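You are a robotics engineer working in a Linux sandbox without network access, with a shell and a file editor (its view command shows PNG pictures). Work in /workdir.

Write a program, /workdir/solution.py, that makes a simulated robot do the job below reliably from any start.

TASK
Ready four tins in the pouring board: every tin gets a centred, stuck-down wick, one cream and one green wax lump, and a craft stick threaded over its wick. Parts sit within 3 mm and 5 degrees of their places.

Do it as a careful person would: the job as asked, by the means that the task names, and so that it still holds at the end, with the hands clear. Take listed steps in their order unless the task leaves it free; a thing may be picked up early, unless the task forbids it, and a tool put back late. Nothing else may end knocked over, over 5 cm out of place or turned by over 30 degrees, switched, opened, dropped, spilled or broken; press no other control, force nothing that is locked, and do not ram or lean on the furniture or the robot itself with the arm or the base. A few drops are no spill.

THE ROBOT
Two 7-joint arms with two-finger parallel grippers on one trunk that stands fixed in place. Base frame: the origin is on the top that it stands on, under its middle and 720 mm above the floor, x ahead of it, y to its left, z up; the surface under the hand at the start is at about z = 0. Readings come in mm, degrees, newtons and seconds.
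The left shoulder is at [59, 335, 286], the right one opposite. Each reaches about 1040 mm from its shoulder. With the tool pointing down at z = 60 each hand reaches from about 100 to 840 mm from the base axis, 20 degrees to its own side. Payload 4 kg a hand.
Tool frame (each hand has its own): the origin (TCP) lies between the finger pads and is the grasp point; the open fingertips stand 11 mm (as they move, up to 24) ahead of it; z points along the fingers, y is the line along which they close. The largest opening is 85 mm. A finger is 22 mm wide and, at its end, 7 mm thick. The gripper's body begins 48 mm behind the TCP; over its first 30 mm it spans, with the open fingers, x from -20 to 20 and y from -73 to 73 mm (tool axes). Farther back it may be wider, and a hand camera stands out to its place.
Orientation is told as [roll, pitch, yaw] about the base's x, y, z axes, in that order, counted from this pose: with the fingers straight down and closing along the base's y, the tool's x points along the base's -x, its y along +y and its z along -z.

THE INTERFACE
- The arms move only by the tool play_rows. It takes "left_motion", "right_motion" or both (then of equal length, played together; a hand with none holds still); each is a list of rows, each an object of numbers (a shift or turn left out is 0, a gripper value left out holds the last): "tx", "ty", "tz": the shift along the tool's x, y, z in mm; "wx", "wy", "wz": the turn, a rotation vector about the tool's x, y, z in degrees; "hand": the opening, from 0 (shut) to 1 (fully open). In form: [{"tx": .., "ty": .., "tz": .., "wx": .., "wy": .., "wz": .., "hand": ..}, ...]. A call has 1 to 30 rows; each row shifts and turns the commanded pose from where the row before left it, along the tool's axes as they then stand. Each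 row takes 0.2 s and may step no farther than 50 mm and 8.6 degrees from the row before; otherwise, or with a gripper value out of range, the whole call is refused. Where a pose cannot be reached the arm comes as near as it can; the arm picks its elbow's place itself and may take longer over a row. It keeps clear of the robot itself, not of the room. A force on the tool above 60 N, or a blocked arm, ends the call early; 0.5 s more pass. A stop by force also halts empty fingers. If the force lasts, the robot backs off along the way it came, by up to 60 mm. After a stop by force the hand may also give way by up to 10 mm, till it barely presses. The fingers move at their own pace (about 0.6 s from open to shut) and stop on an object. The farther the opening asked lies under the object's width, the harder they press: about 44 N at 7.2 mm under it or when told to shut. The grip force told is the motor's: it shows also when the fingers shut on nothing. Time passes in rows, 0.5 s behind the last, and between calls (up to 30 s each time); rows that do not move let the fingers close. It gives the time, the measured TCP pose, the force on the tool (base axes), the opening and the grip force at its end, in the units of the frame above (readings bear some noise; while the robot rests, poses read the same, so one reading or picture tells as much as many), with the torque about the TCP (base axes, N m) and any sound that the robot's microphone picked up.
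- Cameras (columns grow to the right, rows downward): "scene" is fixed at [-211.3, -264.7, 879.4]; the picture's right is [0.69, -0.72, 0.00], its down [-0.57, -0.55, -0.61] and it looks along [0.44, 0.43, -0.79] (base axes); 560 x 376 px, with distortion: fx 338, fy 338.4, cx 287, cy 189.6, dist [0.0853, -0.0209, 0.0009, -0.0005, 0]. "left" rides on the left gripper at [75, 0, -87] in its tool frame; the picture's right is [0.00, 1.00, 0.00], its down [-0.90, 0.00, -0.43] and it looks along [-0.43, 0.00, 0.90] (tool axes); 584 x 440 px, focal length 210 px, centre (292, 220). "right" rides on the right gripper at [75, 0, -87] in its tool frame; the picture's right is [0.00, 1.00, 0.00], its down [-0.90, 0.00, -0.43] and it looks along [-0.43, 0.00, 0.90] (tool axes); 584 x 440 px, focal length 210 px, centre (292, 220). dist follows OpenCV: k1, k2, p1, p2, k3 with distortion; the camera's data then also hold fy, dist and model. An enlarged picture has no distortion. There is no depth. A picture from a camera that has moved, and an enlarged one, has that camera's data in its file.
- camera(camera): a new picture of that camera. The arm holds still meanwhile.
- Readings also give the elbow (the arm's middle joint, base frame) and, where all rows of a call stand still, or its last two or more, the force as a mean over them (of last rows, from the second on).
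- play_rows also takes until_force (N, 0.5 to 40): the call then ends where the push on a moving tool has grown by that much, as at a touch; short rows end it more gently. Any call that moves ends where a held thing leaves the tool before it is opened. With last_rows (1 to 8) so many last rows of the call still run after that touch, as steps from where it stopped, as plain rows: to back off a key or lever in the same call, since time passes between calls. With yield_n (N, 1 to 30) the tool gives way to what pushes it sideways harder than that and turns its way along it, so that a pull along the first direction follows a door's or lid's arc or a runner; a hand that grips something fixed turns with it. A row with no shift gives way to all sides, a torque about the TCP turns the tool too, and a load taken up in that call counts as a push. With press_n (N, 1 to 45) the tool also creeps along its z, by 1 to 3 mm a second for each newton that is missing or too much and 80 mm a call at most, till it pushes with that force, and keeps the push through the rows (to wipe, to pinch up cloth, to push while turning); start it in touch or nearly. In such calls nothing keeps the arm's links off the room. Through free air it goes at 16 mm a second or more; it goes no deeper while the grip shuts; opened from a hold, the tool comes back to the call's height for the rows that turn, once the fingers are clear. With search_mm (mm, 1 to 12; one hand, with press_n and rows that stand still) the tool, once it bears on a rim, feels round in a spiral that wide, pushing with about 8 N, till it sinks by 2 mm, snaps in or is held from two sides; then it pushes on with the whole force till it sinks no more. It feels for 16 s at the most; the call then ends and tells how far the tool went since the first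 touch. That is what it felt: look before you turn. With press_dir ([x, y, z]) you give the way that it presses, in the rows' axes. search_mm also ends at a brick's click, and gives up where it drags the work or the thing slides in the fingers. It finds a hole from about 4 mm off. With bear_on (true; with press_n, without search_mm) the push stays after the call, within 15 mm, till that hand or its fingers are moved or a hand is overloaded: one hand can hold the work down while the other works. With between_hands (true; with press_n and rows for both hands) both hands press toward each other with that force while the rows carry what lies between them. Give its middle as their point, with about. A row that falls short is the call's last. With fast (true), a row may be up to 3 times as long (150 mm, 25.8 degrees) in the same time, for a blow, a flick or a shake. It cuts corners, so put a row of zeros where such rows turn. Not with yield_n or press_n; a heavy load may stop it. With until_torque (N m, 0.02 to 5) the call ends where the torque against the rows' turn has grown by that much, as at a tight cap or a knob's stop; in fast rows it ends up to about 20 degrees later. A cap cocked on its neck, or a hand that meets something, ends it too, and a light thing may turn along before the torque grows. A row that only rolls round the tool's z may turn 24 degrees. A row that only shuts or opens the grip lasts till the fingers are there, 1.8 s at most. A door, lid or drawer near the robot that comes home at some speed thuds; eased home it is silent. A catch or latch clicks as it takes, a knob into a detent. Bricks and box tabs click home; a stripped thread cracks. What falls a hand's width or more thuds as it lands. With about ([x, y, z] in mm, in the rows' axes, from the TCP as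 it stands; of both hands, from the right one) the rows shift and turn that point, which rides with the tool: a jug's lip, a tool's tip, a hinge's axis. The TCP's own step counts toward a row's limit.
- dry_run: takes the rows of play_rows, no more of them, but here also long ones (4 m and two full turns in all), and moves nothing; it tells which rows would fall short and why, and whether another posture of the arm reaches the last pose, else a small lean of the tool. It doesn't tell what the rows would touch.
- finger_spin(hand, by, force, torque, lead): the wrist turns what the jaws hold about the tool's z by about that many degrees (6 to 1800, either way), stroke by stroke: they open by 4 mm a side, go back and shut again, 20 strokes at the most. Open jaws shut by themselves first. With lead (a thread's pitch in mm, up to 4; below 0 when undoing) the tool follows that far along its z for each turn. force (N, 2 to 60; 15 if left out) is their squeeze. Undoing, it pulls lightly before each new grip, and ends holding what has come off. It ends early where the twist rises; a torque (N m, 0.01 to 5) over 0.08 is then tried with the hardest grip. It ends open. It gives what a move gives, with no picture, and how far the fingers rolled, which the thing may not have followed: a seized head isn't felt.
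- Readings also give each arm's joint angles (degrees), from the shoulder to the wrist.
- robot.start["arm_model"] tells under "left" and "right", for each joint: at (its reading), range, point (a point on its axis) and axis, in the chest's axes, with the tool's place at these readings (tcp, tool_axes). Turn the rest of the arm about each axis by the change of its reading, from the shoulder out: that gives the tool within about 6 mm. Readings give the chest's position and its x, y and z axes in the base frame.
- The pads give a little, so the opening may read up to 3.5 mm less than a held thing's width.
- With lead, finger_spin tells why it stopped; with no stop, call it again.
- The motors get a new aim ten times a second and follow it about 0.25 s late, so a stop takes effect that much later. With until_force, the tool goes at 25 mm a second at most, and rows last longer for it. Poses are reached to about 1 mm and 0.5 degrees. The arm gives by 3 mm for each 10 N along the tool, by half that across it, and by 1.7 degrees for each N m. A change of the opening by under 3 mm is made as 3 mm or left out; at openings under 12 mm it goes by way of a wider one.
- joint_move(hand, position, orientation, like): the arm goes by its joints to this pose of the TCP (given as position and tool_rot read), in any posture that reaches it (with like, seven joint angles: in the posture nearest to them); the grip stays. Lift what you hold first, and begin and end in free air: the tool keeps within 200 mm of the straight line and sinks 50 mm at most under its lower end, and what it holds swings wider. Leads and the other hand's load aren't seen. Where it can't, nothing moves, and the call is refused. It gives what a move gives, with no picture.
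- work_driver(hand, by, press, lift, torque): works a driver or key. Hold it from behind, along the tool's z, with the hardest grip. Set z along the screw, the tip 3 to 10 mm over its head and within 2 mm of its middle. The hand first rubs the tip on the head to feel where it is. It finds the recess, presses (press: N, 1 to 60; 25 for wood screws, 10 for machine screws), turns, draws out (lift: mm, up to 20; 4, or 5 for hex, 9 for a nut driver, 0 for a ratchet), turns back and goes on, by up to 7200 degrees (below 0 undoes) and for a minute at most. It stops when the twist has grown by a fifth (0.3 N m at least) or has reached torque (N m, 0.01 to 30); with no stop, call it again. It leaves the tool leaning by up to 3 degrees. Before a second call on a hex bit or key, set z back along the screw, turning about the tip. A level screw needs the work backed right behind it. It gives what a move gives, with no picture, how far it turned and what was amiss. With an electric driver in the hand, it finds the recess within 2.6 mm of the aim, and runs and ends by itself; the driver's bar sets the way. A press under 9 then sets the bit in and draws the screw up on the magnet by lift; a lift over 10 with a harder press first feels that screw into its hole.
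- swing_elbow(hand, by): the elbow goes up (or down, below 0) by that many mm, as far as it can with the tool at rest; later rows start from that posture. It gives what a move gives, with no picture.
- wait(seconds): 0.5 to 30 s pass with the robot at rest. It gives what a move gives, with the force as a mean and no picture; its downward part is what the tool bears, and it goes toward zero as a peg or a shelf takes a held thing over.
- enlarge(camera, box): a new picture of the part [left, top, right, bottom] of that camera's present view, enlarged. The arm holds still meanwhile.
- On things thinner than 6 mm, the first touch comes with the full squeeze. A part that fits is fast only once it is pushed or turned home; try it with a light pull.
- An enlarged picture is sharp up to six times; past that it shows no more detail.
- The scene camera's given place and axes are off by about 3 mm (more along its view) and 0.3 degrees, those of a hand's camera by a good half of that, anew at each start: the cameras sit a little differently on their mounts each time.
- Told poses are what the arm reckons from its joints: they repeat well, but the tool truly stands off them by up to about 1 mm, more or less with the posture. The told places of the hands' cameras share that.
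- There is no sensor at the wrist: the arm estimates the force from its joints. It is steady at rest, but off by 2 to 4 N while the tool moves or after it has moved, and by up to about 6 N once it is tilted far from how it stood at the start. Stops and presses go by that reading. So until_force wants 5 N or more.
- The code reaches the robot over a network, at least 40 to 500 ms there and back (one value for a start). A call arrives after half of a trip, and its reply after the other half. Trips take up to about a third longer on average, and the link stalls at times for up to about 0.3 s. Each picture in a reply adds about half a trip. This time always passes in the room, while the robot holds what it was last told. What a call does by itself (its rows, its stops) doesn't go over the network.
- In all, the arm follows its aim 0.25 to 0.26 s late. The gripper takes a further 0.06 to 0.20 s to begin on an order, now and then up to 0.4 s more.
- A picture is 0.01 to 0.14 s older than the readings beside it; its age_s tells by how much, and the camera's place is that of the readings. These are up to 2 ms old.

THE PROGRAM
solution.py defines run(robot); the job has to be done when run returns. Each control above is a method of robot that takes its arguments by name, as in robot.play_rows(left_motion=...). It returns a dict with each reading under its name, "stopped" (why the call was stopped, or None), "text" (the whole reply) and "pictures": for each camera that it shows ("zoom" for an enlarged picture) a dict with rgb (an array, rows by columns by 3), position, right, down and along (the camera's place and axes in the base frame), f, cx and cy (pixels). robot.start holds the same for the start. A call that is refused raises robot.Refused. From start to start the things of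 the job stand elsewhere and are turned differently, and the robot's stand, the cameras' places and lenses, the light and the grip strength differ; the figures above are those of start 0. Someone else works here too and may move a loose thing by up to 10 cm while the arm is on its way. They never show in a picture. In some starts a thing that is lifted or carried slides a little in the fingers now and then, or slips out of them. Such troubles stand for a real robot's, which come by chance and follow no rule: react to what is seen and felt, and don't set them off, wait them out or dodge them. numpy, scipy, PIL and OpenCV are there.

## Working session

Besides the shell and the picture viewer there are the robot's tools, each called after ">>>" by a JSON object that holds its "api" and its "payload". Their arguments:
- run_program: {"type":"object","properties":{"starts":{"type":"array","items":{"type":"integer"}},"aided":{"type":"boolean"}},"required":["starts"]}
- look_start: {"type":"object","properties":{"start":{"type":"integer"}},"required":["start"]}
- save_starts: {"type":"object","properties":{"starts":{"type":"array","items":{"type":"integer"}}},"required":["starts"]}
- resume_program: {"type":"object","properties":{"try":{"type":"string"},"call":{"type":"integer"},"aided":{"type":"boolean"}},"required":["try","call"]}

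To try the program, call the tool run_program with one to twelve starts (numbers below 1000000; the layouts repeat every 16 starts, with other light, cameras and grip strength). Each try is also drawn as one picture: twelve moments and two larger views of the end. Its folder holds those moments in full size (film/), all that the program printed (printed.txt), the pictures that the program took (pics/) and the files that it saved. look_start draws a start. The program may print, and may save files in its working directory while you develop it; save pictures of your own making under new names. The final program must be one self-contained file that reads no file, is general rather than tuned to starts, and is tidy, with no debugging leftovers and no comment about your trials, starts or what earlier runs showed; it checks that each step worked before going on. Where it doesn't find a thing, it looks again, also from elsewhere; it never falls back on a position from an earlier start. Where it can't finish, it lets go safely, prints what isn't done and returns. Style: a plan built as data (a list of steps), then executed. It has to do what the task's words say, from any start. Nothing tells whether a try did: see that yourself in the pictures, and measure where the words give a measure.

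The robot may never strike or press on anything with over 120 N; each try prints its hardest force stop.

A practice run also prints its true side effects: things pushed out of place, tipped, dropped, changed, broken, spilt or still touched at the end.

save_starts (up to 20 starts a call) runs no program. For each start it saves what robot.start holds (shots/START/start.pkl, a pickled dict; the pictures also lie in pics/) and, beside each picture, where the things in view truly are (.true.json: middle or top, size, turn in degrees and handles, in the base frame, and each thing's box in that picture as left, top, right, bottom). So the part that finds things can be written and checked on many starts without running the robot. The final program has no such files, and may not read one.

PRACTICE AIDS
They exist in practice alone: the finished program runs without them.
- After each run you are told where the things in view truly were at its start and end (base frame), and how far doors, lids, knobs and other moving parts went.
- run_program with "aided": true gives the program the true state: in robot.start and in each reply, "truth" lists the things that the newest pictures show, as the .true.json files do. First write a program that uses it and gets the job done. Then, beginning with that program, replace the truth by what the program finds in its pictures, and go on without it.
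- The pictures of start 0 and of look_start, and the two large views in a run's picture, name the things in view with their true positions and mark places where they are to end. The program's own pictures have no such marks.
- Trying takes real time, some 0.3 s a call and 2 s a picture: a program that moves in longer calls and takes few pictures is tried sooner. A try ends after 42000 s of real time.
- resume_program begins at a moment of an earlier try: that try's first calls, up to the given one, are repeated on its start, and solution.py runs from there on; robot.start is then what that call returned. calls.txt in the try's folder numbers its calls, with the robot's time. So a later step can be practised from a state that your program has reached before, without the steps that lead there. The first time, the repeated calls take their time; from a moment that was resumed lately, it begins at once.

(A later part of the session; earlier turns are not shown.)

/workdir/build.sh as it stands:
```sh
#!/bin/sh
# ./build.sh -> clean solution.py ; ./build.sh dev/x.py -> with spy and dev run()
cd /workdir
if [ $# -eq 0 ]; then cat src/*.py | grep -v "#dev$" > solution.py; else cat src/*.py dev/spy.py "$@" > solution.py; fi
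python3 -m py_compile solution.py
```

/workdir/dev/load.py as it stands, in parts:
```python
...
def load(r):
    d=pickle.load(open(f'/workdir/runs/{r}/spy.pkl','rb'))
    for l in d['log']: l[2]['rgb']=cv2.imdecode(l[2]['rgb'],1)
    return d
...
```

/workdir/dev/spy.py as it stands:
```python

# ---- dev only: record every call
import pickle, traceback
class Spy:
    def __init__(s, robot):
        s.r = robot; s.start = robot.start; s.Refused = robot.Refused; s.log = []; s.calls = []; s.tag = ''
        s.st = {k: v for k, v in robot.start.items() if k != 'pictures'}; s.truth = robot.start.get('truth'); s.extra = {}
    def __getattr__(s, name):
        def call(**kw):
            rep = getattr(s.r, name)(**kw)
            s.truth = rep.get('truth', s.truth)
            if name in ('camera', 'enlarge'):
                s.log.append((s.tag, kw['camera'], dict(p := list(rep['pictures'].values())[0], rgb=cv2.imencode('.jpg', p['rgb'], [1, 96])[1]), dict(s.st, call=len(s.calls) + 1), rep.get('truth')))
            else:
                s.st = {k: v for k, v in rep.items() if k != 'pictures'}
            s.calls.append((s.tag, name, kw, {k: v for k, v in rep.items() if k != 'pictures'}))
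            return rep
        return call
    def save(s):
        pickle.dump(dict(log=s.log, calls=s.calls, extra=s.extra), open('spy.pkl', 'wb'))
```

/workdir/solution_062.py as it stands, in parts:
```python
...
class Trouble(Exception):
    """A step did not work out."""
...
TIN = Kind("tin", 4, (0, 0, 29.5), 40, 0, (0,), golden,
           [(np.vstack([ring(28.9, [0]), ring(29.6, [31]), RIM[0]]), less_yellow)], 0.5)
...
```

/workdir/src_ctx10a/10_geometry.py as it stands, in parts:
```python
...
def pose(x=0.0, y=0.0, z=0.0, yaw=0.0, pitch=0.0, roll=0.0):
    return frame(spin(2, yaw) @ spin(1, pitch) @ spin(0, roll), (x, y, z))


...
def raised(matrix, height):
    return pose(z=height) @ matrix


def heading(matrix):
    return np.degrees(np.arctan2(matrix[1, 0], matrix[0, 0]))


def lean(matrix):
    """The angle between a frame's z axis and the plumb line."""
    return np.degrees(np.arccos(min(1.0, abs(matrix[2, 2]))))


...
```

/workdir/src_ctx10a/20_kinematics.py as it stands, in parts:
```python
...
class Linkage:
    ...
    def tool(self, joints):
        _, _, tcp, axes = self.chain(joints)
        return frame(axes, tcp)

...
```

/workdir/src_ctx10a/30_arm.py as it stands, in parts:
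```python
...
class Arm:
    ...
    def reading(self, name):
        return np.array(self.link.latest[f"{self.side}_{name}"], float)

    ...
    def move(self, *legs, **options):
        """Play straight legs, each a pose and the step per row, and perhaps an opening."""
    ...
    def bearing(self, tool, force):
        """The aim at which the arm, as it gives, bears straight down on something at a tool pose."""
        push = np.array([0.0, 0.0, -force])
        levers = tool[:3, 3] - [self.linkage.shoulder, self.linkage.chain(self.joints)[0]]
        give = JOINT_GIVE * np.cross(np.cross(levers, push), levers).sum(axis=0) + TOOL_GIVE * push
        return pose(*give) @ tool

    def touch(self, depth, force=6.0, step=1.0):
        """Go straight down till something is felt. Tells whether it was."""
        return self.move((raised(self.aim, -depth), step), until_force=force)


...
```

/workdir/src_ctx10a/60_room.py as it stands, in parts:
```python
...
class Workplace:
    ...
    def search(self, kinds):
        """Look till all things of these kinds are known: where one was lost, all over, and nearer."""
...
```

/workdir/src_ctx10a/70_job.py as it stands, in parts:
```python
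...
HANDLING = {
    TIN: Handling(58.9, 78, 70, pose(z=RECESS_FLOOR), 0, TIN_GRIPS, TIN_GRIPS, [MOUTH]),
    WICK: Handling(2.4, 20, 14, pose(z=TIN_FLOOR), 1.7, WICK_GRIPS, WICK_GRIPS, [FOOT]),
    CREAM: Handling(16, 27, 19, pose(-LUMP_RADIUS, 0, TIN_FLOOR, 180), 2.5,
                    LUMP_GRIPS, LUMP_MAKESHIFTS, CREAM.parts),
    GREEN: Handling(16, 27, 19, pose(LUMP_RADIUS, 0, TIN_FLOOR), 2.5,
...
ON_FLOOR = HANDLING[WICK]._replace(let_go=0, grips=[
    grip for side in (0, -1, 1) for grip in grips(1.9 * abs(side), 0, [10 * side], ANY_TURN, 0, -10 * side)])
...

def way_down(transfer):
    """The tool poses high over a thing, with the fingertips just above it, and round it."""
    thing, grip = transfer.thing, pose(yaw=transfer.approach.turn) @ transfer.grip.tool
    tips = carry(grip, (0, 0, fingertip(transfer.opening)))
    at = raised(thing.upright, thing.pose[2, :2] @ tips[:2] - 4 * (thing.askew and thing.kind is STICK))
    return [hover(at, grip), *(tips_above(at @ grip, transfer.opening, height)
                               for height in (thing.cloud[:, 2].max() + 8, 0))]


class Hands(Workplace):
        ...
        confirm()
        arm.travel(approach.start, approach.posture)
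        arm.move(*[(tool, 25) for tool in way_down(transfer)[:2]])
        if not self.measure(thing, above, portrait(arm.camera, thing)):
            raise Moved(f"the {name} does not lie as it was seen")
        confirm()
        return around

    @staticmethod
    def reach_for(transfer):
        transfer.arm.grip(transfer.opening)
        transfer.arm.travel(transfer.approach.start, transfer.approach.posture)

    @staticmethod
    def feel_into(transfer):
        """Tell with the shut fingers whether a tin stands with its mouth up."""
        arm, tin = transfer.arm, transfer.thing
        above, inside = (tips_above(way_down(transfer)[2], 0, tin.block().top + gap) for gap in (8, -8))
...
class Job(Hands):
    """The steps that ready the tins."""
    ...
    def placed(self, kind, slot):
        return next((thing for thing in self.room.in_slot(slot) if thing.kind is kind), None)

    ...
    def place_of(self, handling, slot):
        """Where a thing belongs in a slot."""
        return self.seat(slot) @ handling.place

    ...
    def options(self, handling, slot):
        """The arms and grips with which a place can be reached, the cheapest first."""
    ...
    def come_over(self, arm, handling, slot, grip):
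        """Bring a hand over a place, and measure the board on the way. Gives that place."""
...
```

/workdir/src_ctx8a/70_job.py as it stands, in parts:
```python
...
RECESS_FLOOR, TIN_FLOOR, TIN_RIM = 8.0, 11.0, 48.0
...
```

```bash
cd /workdir && cat > dev/press_stats.py <<'E'
import glob,re,numpy as np
rows=[]
for f in sorted(glob.glob('runs/*/log.txt')):
    n=int(f.split('/')[1][:3])
    if n<43: continue
    cur=None
    for l in open(f):
        m=re.search(r'\] \d\d (tin \d), (.*)',l)
        if m:
            cur=[f.split('/')[1],m[1],[]] if m[2].startswith('pressed') else None
            if cur: rows.append(cur)
            continue
        if cur:
            m=re.search(r'pressed \[(.*?)\] \[(.*?)\]',l)
            if m: cur[2].append((float(m[1].split()[2]),round(float(m[2].split()[2]))))
            elif '!!' in l: cur[2].append(re.sub(r'.*limit at (\d+ N).*',r'STOP \1',l.strip())[-25:])
print(len(rows))
first=np.array([r[2][0] for r in rows if r[2] and not isinstance(r[2][0],str)])
print(np.histogram(first[:,0],[-3,-1,0,.5,1,1.5,2,2.5,3,4,5,9]))
for r in rows:
    if r[2] and (isinstance(r[2][0],str) or r[2][0][0]>1.2): print(r[0],r[1],*r[2][:9])
E
python3 dev/press_stats.py | cut -c1-190
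```

```text
328
(array([  4, 233,  32,  11,   5,   2,   2,   9,   8,   3,   6]), array([-3. , -1. ,  0. ,  0.5,  1. ,  1.5,  2. ,  2.5,  3. ,  4. ,  5. ,
        9. ]))
043_start128 tin 2 (3.8, 31) (3.7, 38) (3.5, 44) (0.3, 24) (0.1, 34) (0.0, 41) ssed home: the tin jammed (0.4, 27) (0.3, 40)
043_start128 tin 3 (6.4, 36) (0.1, 31) (0.0, 47)
043_start135 tin 3 STOP 60 N (-0.6, 27) (-0.9, 43) (-1.0, 48)
044_start139 tin 4  do not pass into the tin  do not pass into the tin  do not pass into the tin  do not pass into the tin  do not pass into the tin  do not pass into the tin  do not pass in
044_start141 tin 1 (1.5, 28) (-0.1, 38) (-0.2, 46)
045_start143 tin 2 STOP 60 N (-0.1, 26) (-0.4, 43) (-0.5, 49)
045_start146 tin 2 (4.1, 31) (-0.1, 33) (-0.3, 44)
045_start146 tin 4 (2.6, 37) (-0.7, 36) (-0.9, 51)
050_start224 tin 1 o arm reaches that recess
050_start229 tin 4 (3.1, 34) (-0.8, 35) (-1.0, 51)
050_start231 tin 2 (5.6, 32) (-0.6, 28) (-0.7, 44)
051_start228 tin 3 (3.1, 35) (-0.9, 36) (-1.1, 52)
052_start225 tin 2 STOP 60 N (-0.5, 26) (-0.6, 41) (-0.6, 48)
052_start225 tin 4 (2.6, 32) (2.5, 42) (-1.1, 39)
052_start229 tin 1 (4.4, 32) (2.6, 37) (2.5, 46) (0.1, 22) (-0.5, 36) (-0.6, 43) ssed home: the tin jammed (-0.3, 24) (-0.7, 38)
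052_start234 tin 1 (2.5, 36) STOP 88 N (-0.4, 27) (-0.7, 47)
053_start235 tin 2 (2.7, 33) (2.6, 44) (-0.8, 26) (-1.0, 42) (-1.2, 50) ssed home: the tin jammed (-0.5, 24) (-0.6, 43) (-0.7, 48)
054_start237 tin 1 STOP 60 N (-0.3, 24) (-0.6, 44)
054_start237 tin 3 (2.8, 31) (-0.3, 36) (-0.4, 48)
054_start238 tin 1 (4.9, 36) (-0.6, 28) (-0.7, 46)
054_start238 tin 2 (3.6, 32) (3.3, 39) (3.1, 46) ssed home: the tin jammed (-0.5, 25) (-0.7, 40) (-0.8, 46)
054_start238 tin 3 (5.1, 34) (5.0, 38) (-0.5, 32)
055_start231 tin 3 (5.6, 38) (-0.7, 28) (-0.9, 47)
055_start235 tin 2 (2.5, 32) (-0.8, 34) (-0.9, 47)
058_start226 tin 3 (2.1, 39) (1.7, 40) (-0.6, 13)
058_start229 tin 1 (2.7, 29) (-0.3, 33) (-0.8, 44)
058_start229 tin 4 (3.0, 32) (-0.7, 33) (-0.9, 49)
058_start237 tin 4 (1.5, 23) (-0.2, 32) (-0.2, 39)
058_start247 tin 3 (5.0, 35) (-0.9, 30) (-1.2, 47)
059_start226 tin 3 (2.1, 41) STOP 71 N (-1.0, 29) (-1.4, 53)
059_start228 tin 3 (3.5, 34) (2.9, 42) (2.8, 49) (-0.2, 26) (-0.3, 40) (-0.4, 47) ssed home: the tin jammed (-0.3, 25) (-0.5, 42)
059_start230 tin 2 STOP 60 N (-0.9, 26) (-1.0, 43) (-1.1, 49)
059_start234 tin 1 (2.7, 36) (-0.8, 37) (-1.0, 54)
060_start226 tin 4 (3.9, 32) (-0.8, 32) (-1.1, 45)
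060_start236 tin 1 (5.9, 37) (3.0, 36) (2.8, 46) (0.3, 24) (-0.3, 36) (-0.4, 42) ssed home: the tin jammed (-0.1, 27) (-0.4, 43)
061_start236 tin 1 (3.8, 33) (3.7, 40) (3.0, 46) (5.6, 34) (-0.4, 27) (-0.9, 41) ssed home: the tin jammed (-0.4, 28) (-0.5, 43)
061_start238 tin 2 (2.7, 28) (2.6, 38) (2.6, 44) (0.1, 22) (-0.3, 37) (-0.3, 44) ssed home: the tin jammed (-0.3, 24) (-0.6, 39)
```

```bash
cd /workdir && cat > dev/jam.py <<'E'
def run(robot):
    np.set_printoptions(precision=1,suppress=True,linewidth=200)
    job=Job(robot)
    arm=min(job.arms,key=lambda a:a.tool[2,3])
    above=arm.aim;home=raised(above,-12)
    def push(home,forces):
        top,short=arm.aim,2.0
        for force in forces:
            aim=arm.bearing(raised(home,short),force)
            arm.move(*[(raised(home,5),4)]*(arm.aim is top),(aim,3),*[(aim,1)]*3)
            short=(arm.tool-home)[2,3]
            print('  push',force,round(short,1),arm.reading('contact_force'))
            if arm.reading("contact_force")[2]>43: break
        arm.move((raised(home,short+1),5),(top,8))
        return short
    print(arm.side,home[:3,3],round(lean(home)))
    short=push(home,[30])
    arm.move((raised(home,70),20))
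    rims=[pose(27.6*np.cos(np.radians(a+heading(home))),27.6*np.sin(np.radians(a+heading(home))),37)@home for a in (45,135,225,315)]
    hs=[]
    for r in rims:
        arm.move((raised(r,30),20),(raised(r,12),10));arm.touch(20,force=7,step=2)
        hs.append((arm.tool-r)[2,3]);arm.move((raised(r,30),12))
    print('rim',np.array(hs))
    if short>1:
        r=rims[int(np.argmax(hs))]
        arm.move((raised(r,30),20),(raised(r,12),10))
        push(r,[15,22,30])
        arm.move((raised(r,35),12),(raised(home,70),20),(above,15))
        push(home,[30])
E
./build.sh dev/jam.py && python3 - <<'E'
import pickle
for t,tin in [('059_start226',3),('052_start234',1),('058_start247',3),('060_start226',4),('059_start234',1),('058_start229',1),('055_start231',3),('054_start238',1)]:
    c=pickle.load(open(f'runs/{t}/spy.pkl','rb'))['calls']
    for i,(tag,name,kw,rep) in enumerate(c):
        if f'tin {tin}, pressed' in tag and kw.get('until_force')==12: print(t,i+1);break
E
```

```text
059_start226 134
052_start234 78
058_start247 144
060_start226 180
059_start234 77
058_start229 76
055_start231 148
054_start238 135
```

>>> {"api": "resume_program", "payload": {"try": "063_start258", "call": 146}}

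```text
start 258: the program crashed; ended at 287 s after 1 calls; force stops 1, the hardest at 60 N; side effects: pour tin is still touched; picture: runs/064_start258/film.png
truly, at the start (base frame, mm): pouring board middle [272.0, 374.0, 9.0], turned 48.0 degrees; small gold tin middle [433.0, 253.0, 20.0], turned -30.0 degrees; sticky-footed wick middle [260.0, 180.0, 37.0], turned -51.0 degrees; soy wax lump middle [684.0, 698.0, 9.0], turned 23.0 degrees; green wax lump middle [355.0, 330.0, 9.0], turned -104.0 degrees; drilled craft stick middle [390.0, 50.0, 15.0], turned -136.0 degrees; small gold tin middle [584.0, 748.0, 20.0], turned -122.0 degrees; sticky-footed wick middle [224.0, 151.0, 37.0], turned -51.0 degrees; soy wax lump middle [606.0, 453.0, 9.0], turned 139.0 degrees; green wax lump middle [584.0, 581.0, 9.0], turned -132.0 degrees; drilled craft stick middle [355.0, 17.0, 15.0], turned -136.0 degrees; small gold tin middle [412.0, 140.0, 20.0], turned -169.0 degrees; sticky-footed wick middle [188.0, 122.0, 37.0], turned -51.0 degrees; soy wax lump middle [516.0, 461.0, 9.0], turned 77.0 degrees; green wax lump middle [702.0, 358.0, 9.0], turned 99.0 degrees; drilled craft stick middle [321.0, -16.0, 15.0], turned -136.0 degrees
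truly, at the end (base frame, mm): pouring board middle [272.0, 374.0, 9.0], turned 48.0 degrees; small gold tin middle [349.0, 459.0, 28.0], turned 3.0 degrees; sticky-footed wick middle [260.0, 180.0, 37.0], turned -51.0 degrees; soy wax lump middle [684.0, 698.0, 9.0], turned 23.0 degrees; green wax lump middle [355.0, 330.0, 9.0], turned -104.0 degrees; drilled craft stick middle [390.0, 50.0, 15.0], turned -136.0 degrees; small gold tin middle [584.0, 748.0, 20.0], turned -122.0 degrees; sticky-footed wick middle [224.0, 151.0, 37.0], turned -51.0 degrees; soy wax lump middle [606.0, 453.0, 9.0], turned 139.0 degrees; green wax lump middle [584.0, 581.0, 9.0], turned -132.0 degrees; drilled craft stick middle [355.0, 17.0, 15.0], turned -136.0 degrees; small gold tin middle [297.0, 403.0, 28.0], turned -121.0 degrees; soy wax lump middle [516.0, 461.0, 9.0], turned 77.0 degrees; green wax lump middle [702.0, 358.0, 9.0], turned 99.0 degrees; drilled craft stick middle [321.0, -16.0, 15.0], turned -136.0 degrees; small gold tin middle [246.0, 345.0, 31.0], turned 143.0 degrees
left [240.9 346.   36.1] 10
Traceback (most recent call last):
  File "solution.py", line 2210, in run
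    short=push(home,[30])
  File "solution.py", line 2203, in push
    arm.move(*[(raised(home,5),4)]*(arm.aim is top),(aim,3),*[(aim,1)]*3)
    ~~~~~~~~^^^^^^^^^^^^^^^^^^^^^^^^^^^^^^^^^^^^^^^^^^^^^^^^^^^^^^^^^^^^^
  File "solution.py", line 430, in move
    if self.command("play_rows", aims[min(first + 30, len(rows))], **motion, **options):
       ~~~~~~~~~~~~^^^^^^^^^^^^^^^^^^^^^^^^^^^^^^^^^^^^^^^^^^^^^^^^^^^^^^^^^^^^^^^^^^^^
  File "solution.py", line 410, in command
    raise Trouble(f"the {self.side} arm was stopped: {stopped}")
<run_path>.Trouble: the left arm was stopped: stopped in row 8 (left hand): the force on the tool passed its limit at 60 N (the readings are from after the stop); the commanded pose is now the measured one
```

>>> {"api": "resume_program", "payload": {"try": "052_start234", "call": 78}}

```text
start 234: the program ran to its end; ended at 178 s after 23 calls; force stops 0; side effects: none; picture: runs/065_start234/film.png
truly, at the start (base frame, mm): pouring board middle [325.0, 199.0, 9.0], turned -86.0 degrees; small gold tin middle [475.0, 205.0, 20.0], turned 57.0 degrees; sticky-footed wick middle [198.0, -42.0, 37.0], turned -31.0 degrees; soy wax lump middle [201.0, 246.0, 9.0], turned -34.0 degrees; green wax lump middle [402.0, 745.0, 9.0], turned 91.0 degrees; drilled craft stick middle [366.0, -36.0, 15.0], turned -65.0 degrees; small gold tin middle [355.0, 509.0, 20.0], turned 20.0 degrees; sticky-footed wick middle [174.0, -82.0, 37.0], turned -31.0 degrees; green wax lump middle [184.0, 404.0, 9.0], turned 80.0 degrees; drilled craft stick middle [387.0, -80.0, 15.0], turned -65.0 degrees; small gold tin middle [40.0, 563.0, 20.0], turned -142.0 degrees; sticky-footed wick middle [151.0, -122.0, 37.0], turned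 -31.0 degrees; soy wax lump middle [457.0, 592.0, 9.0], turned -111.0 degrees; green wax lump middle [446.0, 356.0, 9.0], turned 85.0 degrees; drilled craft stick middle [408.0, -123.0, 15.0], turned -65.0 degrees; small gold tin middle [263.0, 460.0, 20.0], turned -8.0 degrees
truly, at the end (base frame, mm): pouring board middle [324.0, 199.0, 9.0], turned -86.0 degrees; small gold tin middle [315.0, 312.0, 28.0], turned 91.0 degrees; sticky-footed wick middle [198.0, -42.0, 37.0], turned -31.0 degrees; soy wax lump middle [201.0, 246.0, 9.0], turned -34.0 degrees; green wax lump middle [402.0, 745.0, 9.0], turned 91.0 degrees; drilled craft stick middle [366.0, -36.0, 15.0], turned -65.0 degrees; small gold tin middle [355.0, 509.0, 20.0], turned 20.0 degrees; sticky-footed wick middle [174.0, -82.0, 37.0], turned -31.0 degrees; green wax lump middle [184.0, 404.0, 9.0], turned 80.0 degrees; drilled craft stick middle [387.0, -80.0, 15.0], turned -65.0 degrees; small gold tin middle [40.0, 563.0, 20.0], turned -142.0 degrees; sticky-footed wick middle [151.0, -122.0, 37.0], turned -31.0 degrees; soy wax lump middle [457.0, 592.0, 9.0], turned -111.0 degrees; green wax lump middle [446.0, 356.0, 9.0], turned 85.0 degrees; drilled craft stick middle [408.0, -123.0, 15.0], turned -65.0 degrees; small gold tin middle [263.0, 460.0, 20.0], turned -8.0 degrees
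left [317.7 312.   34.4] 0
  push 30 3.2 [-2.1  1.3 35.8]
rim [2.3 1.7 6.4 6.5]
  push 15 0.6 [ 4.7 -0.1 11.7]
  push 22 0.1 [ 3.6  0.6 20.1]
  push 30 -0.2 [ 3.7  1.  30.2]
  push 30 -0.2 [ 0.6  1.1 25.1]
```

```bash
cd /workdir && cat >> dev/press_stats.py <<'E'
print('----')
for r in rows:
    if r[2] and not isinstance(r[2][0],str) and 0.5<=r[2][0][0]<=1.2: print('M',r[0],r[1],*r[2][:9])
E
python3 dev/press_stats.py | grep "^M" | cut -c1-160; grep -n "^TRIES" solution.py
```

```text
M 043_start128 tin 1 (0.5, 27) (0.4, 39) (0.4, 44)
M 043_start129 tin 1 (0.5, 28) (-0.1, 41) (-0.2, 47)
M 044_start141 tin 3 (0.5, 28) (-0.6, 41) (-0.7, 51)
M 050_start224 tin 3 (1.2, 25) (1.0, 36) (0.9, 41) (0.7, 24) (0.4, 36) (0.3, 42) (1.5, 26) (1.2, 37) (1.1, 42)
M 050_start225 tin 1 (1.0, 27) (-0.6, 37) (-0.6, 47)
M 051_start224 tin 3 (1.1, 28) (-0.6, 38) (-0.7, 46)
M 051_start225 tin 1 (0.7, 24) (-0.5, 37) (-0.5, 44)
M 051_start229 tin 1 (0.8, 27) (-0.5, 37) (-0.5, 44)
M 052_start225 tin 1 (0.7, 26) (-0.6, 36) (-0.6, 46)
M 052_start227 tin 2 (0.6, 30) (-0.6, 43) (-0.7, 54)
M 053_start225 tin 4 (1.1, 29) (-1.1, 38) (-1.3, 50)
M 054_start225 tin 1 (1.2, 26) (-0.6, 37) (-0.7, 44)
M 055_start231 tin 2 (0.6, 28) (-0.6, 39) (-0.7, 47)
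M 058_start225 tin 1 (0.6, 25) (-0.5, 36) (-0.6, 45)
M 058_start237 tin 2 (0.5, 27) (-0.4, 41) (-0.5, 50)
M 059_start232 tin 4 (0.5, 28) (0.4, 42) (0.3, 48)
1735:TRIES = 8
```

```bash
cd /workdir && python3 - <<'E'
s=open('src/70_job.py').read()
a=s.index('    @staticmethod\n    def bear_down');b=s.index('    @staticmethod\n    def press_wick')
print(s[a:b]); print([l for l in s.split('\n') if l.startswith('TRIES')])
E
cat dev/res.py; sed -n 1728,1743p solution_062.py
```

```text
    @staticmethod
    def bear_down(arm, home):
        """Press hard towards a tool pose and ease off again. Gives how far the tool stayed over it."""
        above, short = arm.aim, 2.0
        for force in (30, 42, 48):
            aim = arm.bearing(raised(home, short), force)
            arm.move(*[(raised(home, 5), 4)] * (arm.aim is above), (aim, 3), *[(aim, 1)] * 3)
            short = (arm.tool - home)[2, 3]
            print("pressed", (arm.tool - home)[:3, 3], arm.reading("contact_force"))  #dev
            if arm.reading("contact_force")[2] > 43:
                break
        arm.move((raised(home, short + 1), 5), (above, 8))
        return short

    def press_tin(self, slot):
        """Push a tin home by its floor. If it jams, feel round its rim and push where that is high."""
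        _, arm, grip = self.options(ON_FLOOR, slot)[0]
        arm.grip(0)
        at = self.come_over(arm, ON_FLOOR, slot, grip)
        above = arm.aim
        arm.move((raised(at, 50) @ grip.tool, 25))
        if arm.touch(38, force=12, step=5):
            raise Trouble("the fingers do not pass into the tin")
        short = self.bear_down(arm, at @ grip.tool)
        arm.move((above, 20))
        jammed = short > 2.5
        for angle in (45, 225, 135, 315) if short > 0.8 else ():
            on_rim = at @ pose(yaw=angle) @ pose(27.6, 0, TIN_RIM - TIN_FLOOR, -angle) @ grip.tool
            arm.move((raised(on_rim, 30), 20), (raised(on_rim, 12), 10))
            arm.touch(20, force=7, step=2)
            if (arm.tool - on_rim)[2, 3] > short + 0.9:
                jammed = True
                self.bear_down(arm, on_rim)
            arm.move((raised(on_rim, 40), 12))
        if jammed:
            raise Trouble("the tin jammed")
        self.placed(TIN, slot).pose = self.place_of(HANDLING[TIN], slot)


['TRIES = 8']
# python3 dev/res.py 027_65 step [first [last]] > dev/r.py ; ./build.sh dev/full.py dev/r.py ; prints call number to stderr
exec(open('/workdir/dev/load.py').read())
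r=sys.argv[1].replace("_","_start");d=load(r);a=list(map(int,sys.argv[2:]));n,s=d['extra']['states'][a[0]]
print(f'RESUME=({a[1] if len(a)>1 else a[0]},{s!r})');print(n,file=sys.stderr)
if len(a)>2: print(f'LAST={a[2]}')
T,H=pickle.loads(s)[:2];m=bare_table(views(d,range(6)),grid_of(T,*H,10.0))
print(f'def bare_table(v,c): return np.unpackbits(np.frombuffer({np.packbits(m).tobytes()!r},np.uint8))[:{m.size}].reshape({m.shape})')

# ------------------------------------------------------------------ the job

TRIES = 8


class Job(Hands):
    """The steps that ready the tins."""

    def __init__(self, robot):
        super().__init__(robot)
        self.tried, self.troubled = Counter(), False
        self.suspects = []
        self.wick_allowance = np.zeros((len(SLOTS), 2))

    @property
```

```bash
cd /workdir && python3 - <<'E'
s=open('src/70_job.py').read()
a=s.index('    @staticmethod\n    def bear_down');b=s.index('    @staticmethod\n    def press_wick')
new='''    @staticmethod
    def bear_down(arm, home, short, forces, jam_height=np.inf):
        """Press ever harder towards a tool pose, then ease off. Gives how far the tool stayed over it."""
        above, way_down = arm.aim, [(raised(home, short + 3), 4)]
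        for force in forces:
            aim = arm.bearing(raised(home, short), force)
            arm.move(*way_down, (aim, 3), *[(aim, 1)] * 3)
            short, way_down = (arm.tool - home)[2, 3], []
            print("pressed", (arm.tool - home)[:3, 3], arm.reading("contact_force"))  #dev
            if short > jam_height or arm.reading("contact_force")[2] > 43:
                break
        arm.move((raised(home, short + 1), 5), (above, 8))
        return short

    @staticmethod
    def rim_height(arm, on_rim):
        """Feel how far a tin's rim stands over a tool pose."""
        arm.move((raised(on_rim, 30), 20), (raised(on_rim, 12), 10))
        arm.touch(20, force=7, step=2)
        height = (arm.tool - on_rim)[2, 3]
        arm.move((raised(on_rim, 40), 12))
        return height

    def check_rim(self, arm, at, grip, short):
        """Feel round the rim of a tin and, if it has jammed, free it by a push where that is highest."""
        places = [at @ pose(yaw=angle) @ pose(27.6, 0, TIN_RIM - TIN_FLOOR, -angle) @ grip.tool
                  for angle in (45, 135, 225, 315)]
        heights = [self.rim_height(arm, place) for place in places]
        print("rim", np.array(heights))  #dev
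        if short > JAM_HEIGHT or max(heights) > short + 0.9:
            highest = places[np.argmax(heights)]
            arm.move((raised(highest, 30), 20), (raised(highest, 12), 10))
            self.bear_down(arm, highest, max(heights), (15, 25, 35, 45))
            raise Trouble("the tin jammed")

    def press_tin(self, slot):
        """Push a tin home by its floor. A jammed one is not forced, as it would snap in with a blow."""
        _, arm, grip = self.options(ON_FLOOR, slot)[0]
        arm.grip(0)
        at = self.come_over(arm, ON_FLOOR, slot, grip)
        above = arm.aim
        arm.move((raised(at, 50) @ grip.tool, 25))
        if arm.touch(38, force=12, step=5):
            raise Trouble("the fingers do not pass into the tin")
        short = self.bear_down(arm, at @ grip.tool, JAM_HEIGHT, (30, 42, 48), JAM_HEIGHT)
        arm.move((above, 20))
        if short > 0.8:
            self.check_rim(arm, at, grip, short)
        self.placed(TIN, slot).pose = self.place_of(HANDLING[TIN], slot)

'''
new=new.replace('way_down','lead_in')
s=s[:a]+new+s[b:]
s=s.replace('TRIES = 8\n','TRIES = 8\nJAM_HEIGHT = 2.0\n')
open('src/70_job.py','w').write(s)
E
echo 'LAST=9' > dev/last9.py; ./build.sh dev/full.py dev/last9.py; awk '{ if (length($0)>m) m=length($0)} END {print m}' solution_062.py; grep -v "#dev$" src/70_job.py | awk 'length($0)>106'
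```

```text
112
              for share in (0.15, 0.3, 0.45, 0.6, 0.75, 0.87, 0.94) for yaw in (0, 180) for depth in (5, 2.5)
    grip for side in (0, -1, 1) for grip in grips(1.9 * abs(side), 0, [10 * side], ANY_TURN, 0, -10 * side)])
        can_right = thing.kind.righted and (lean(arm.tool) > 25 or thing.kind in (LEANING_WICK, *TILTED_WICKS))
            [around], grid_of(shift @ thing.upright, half_x + radius + 10, half_y + radius + 25, 3)).mean())
                       for other in self.arms for grip in HANDLING[kind].makeshifts if lean(grip.tool) > 25)
                approach = best_approach(arm, thing.upright, grip.tool, thing.kind.like_turns, opening, [thing])
                view = camera.close_up(carry(seat, ring(55, [0], 0, 2 * kind.footprint[0])), kind.height / 2)
            yaw = np.degrees(np.arctan2(y, x)) if kind.period == 90 else heading(inverse(seat) @ thing.pose)
            at, support = fit_level(handling.marks, place @ pose(x, y, 0, yaw), view, 8 * bool(kind.period))
```

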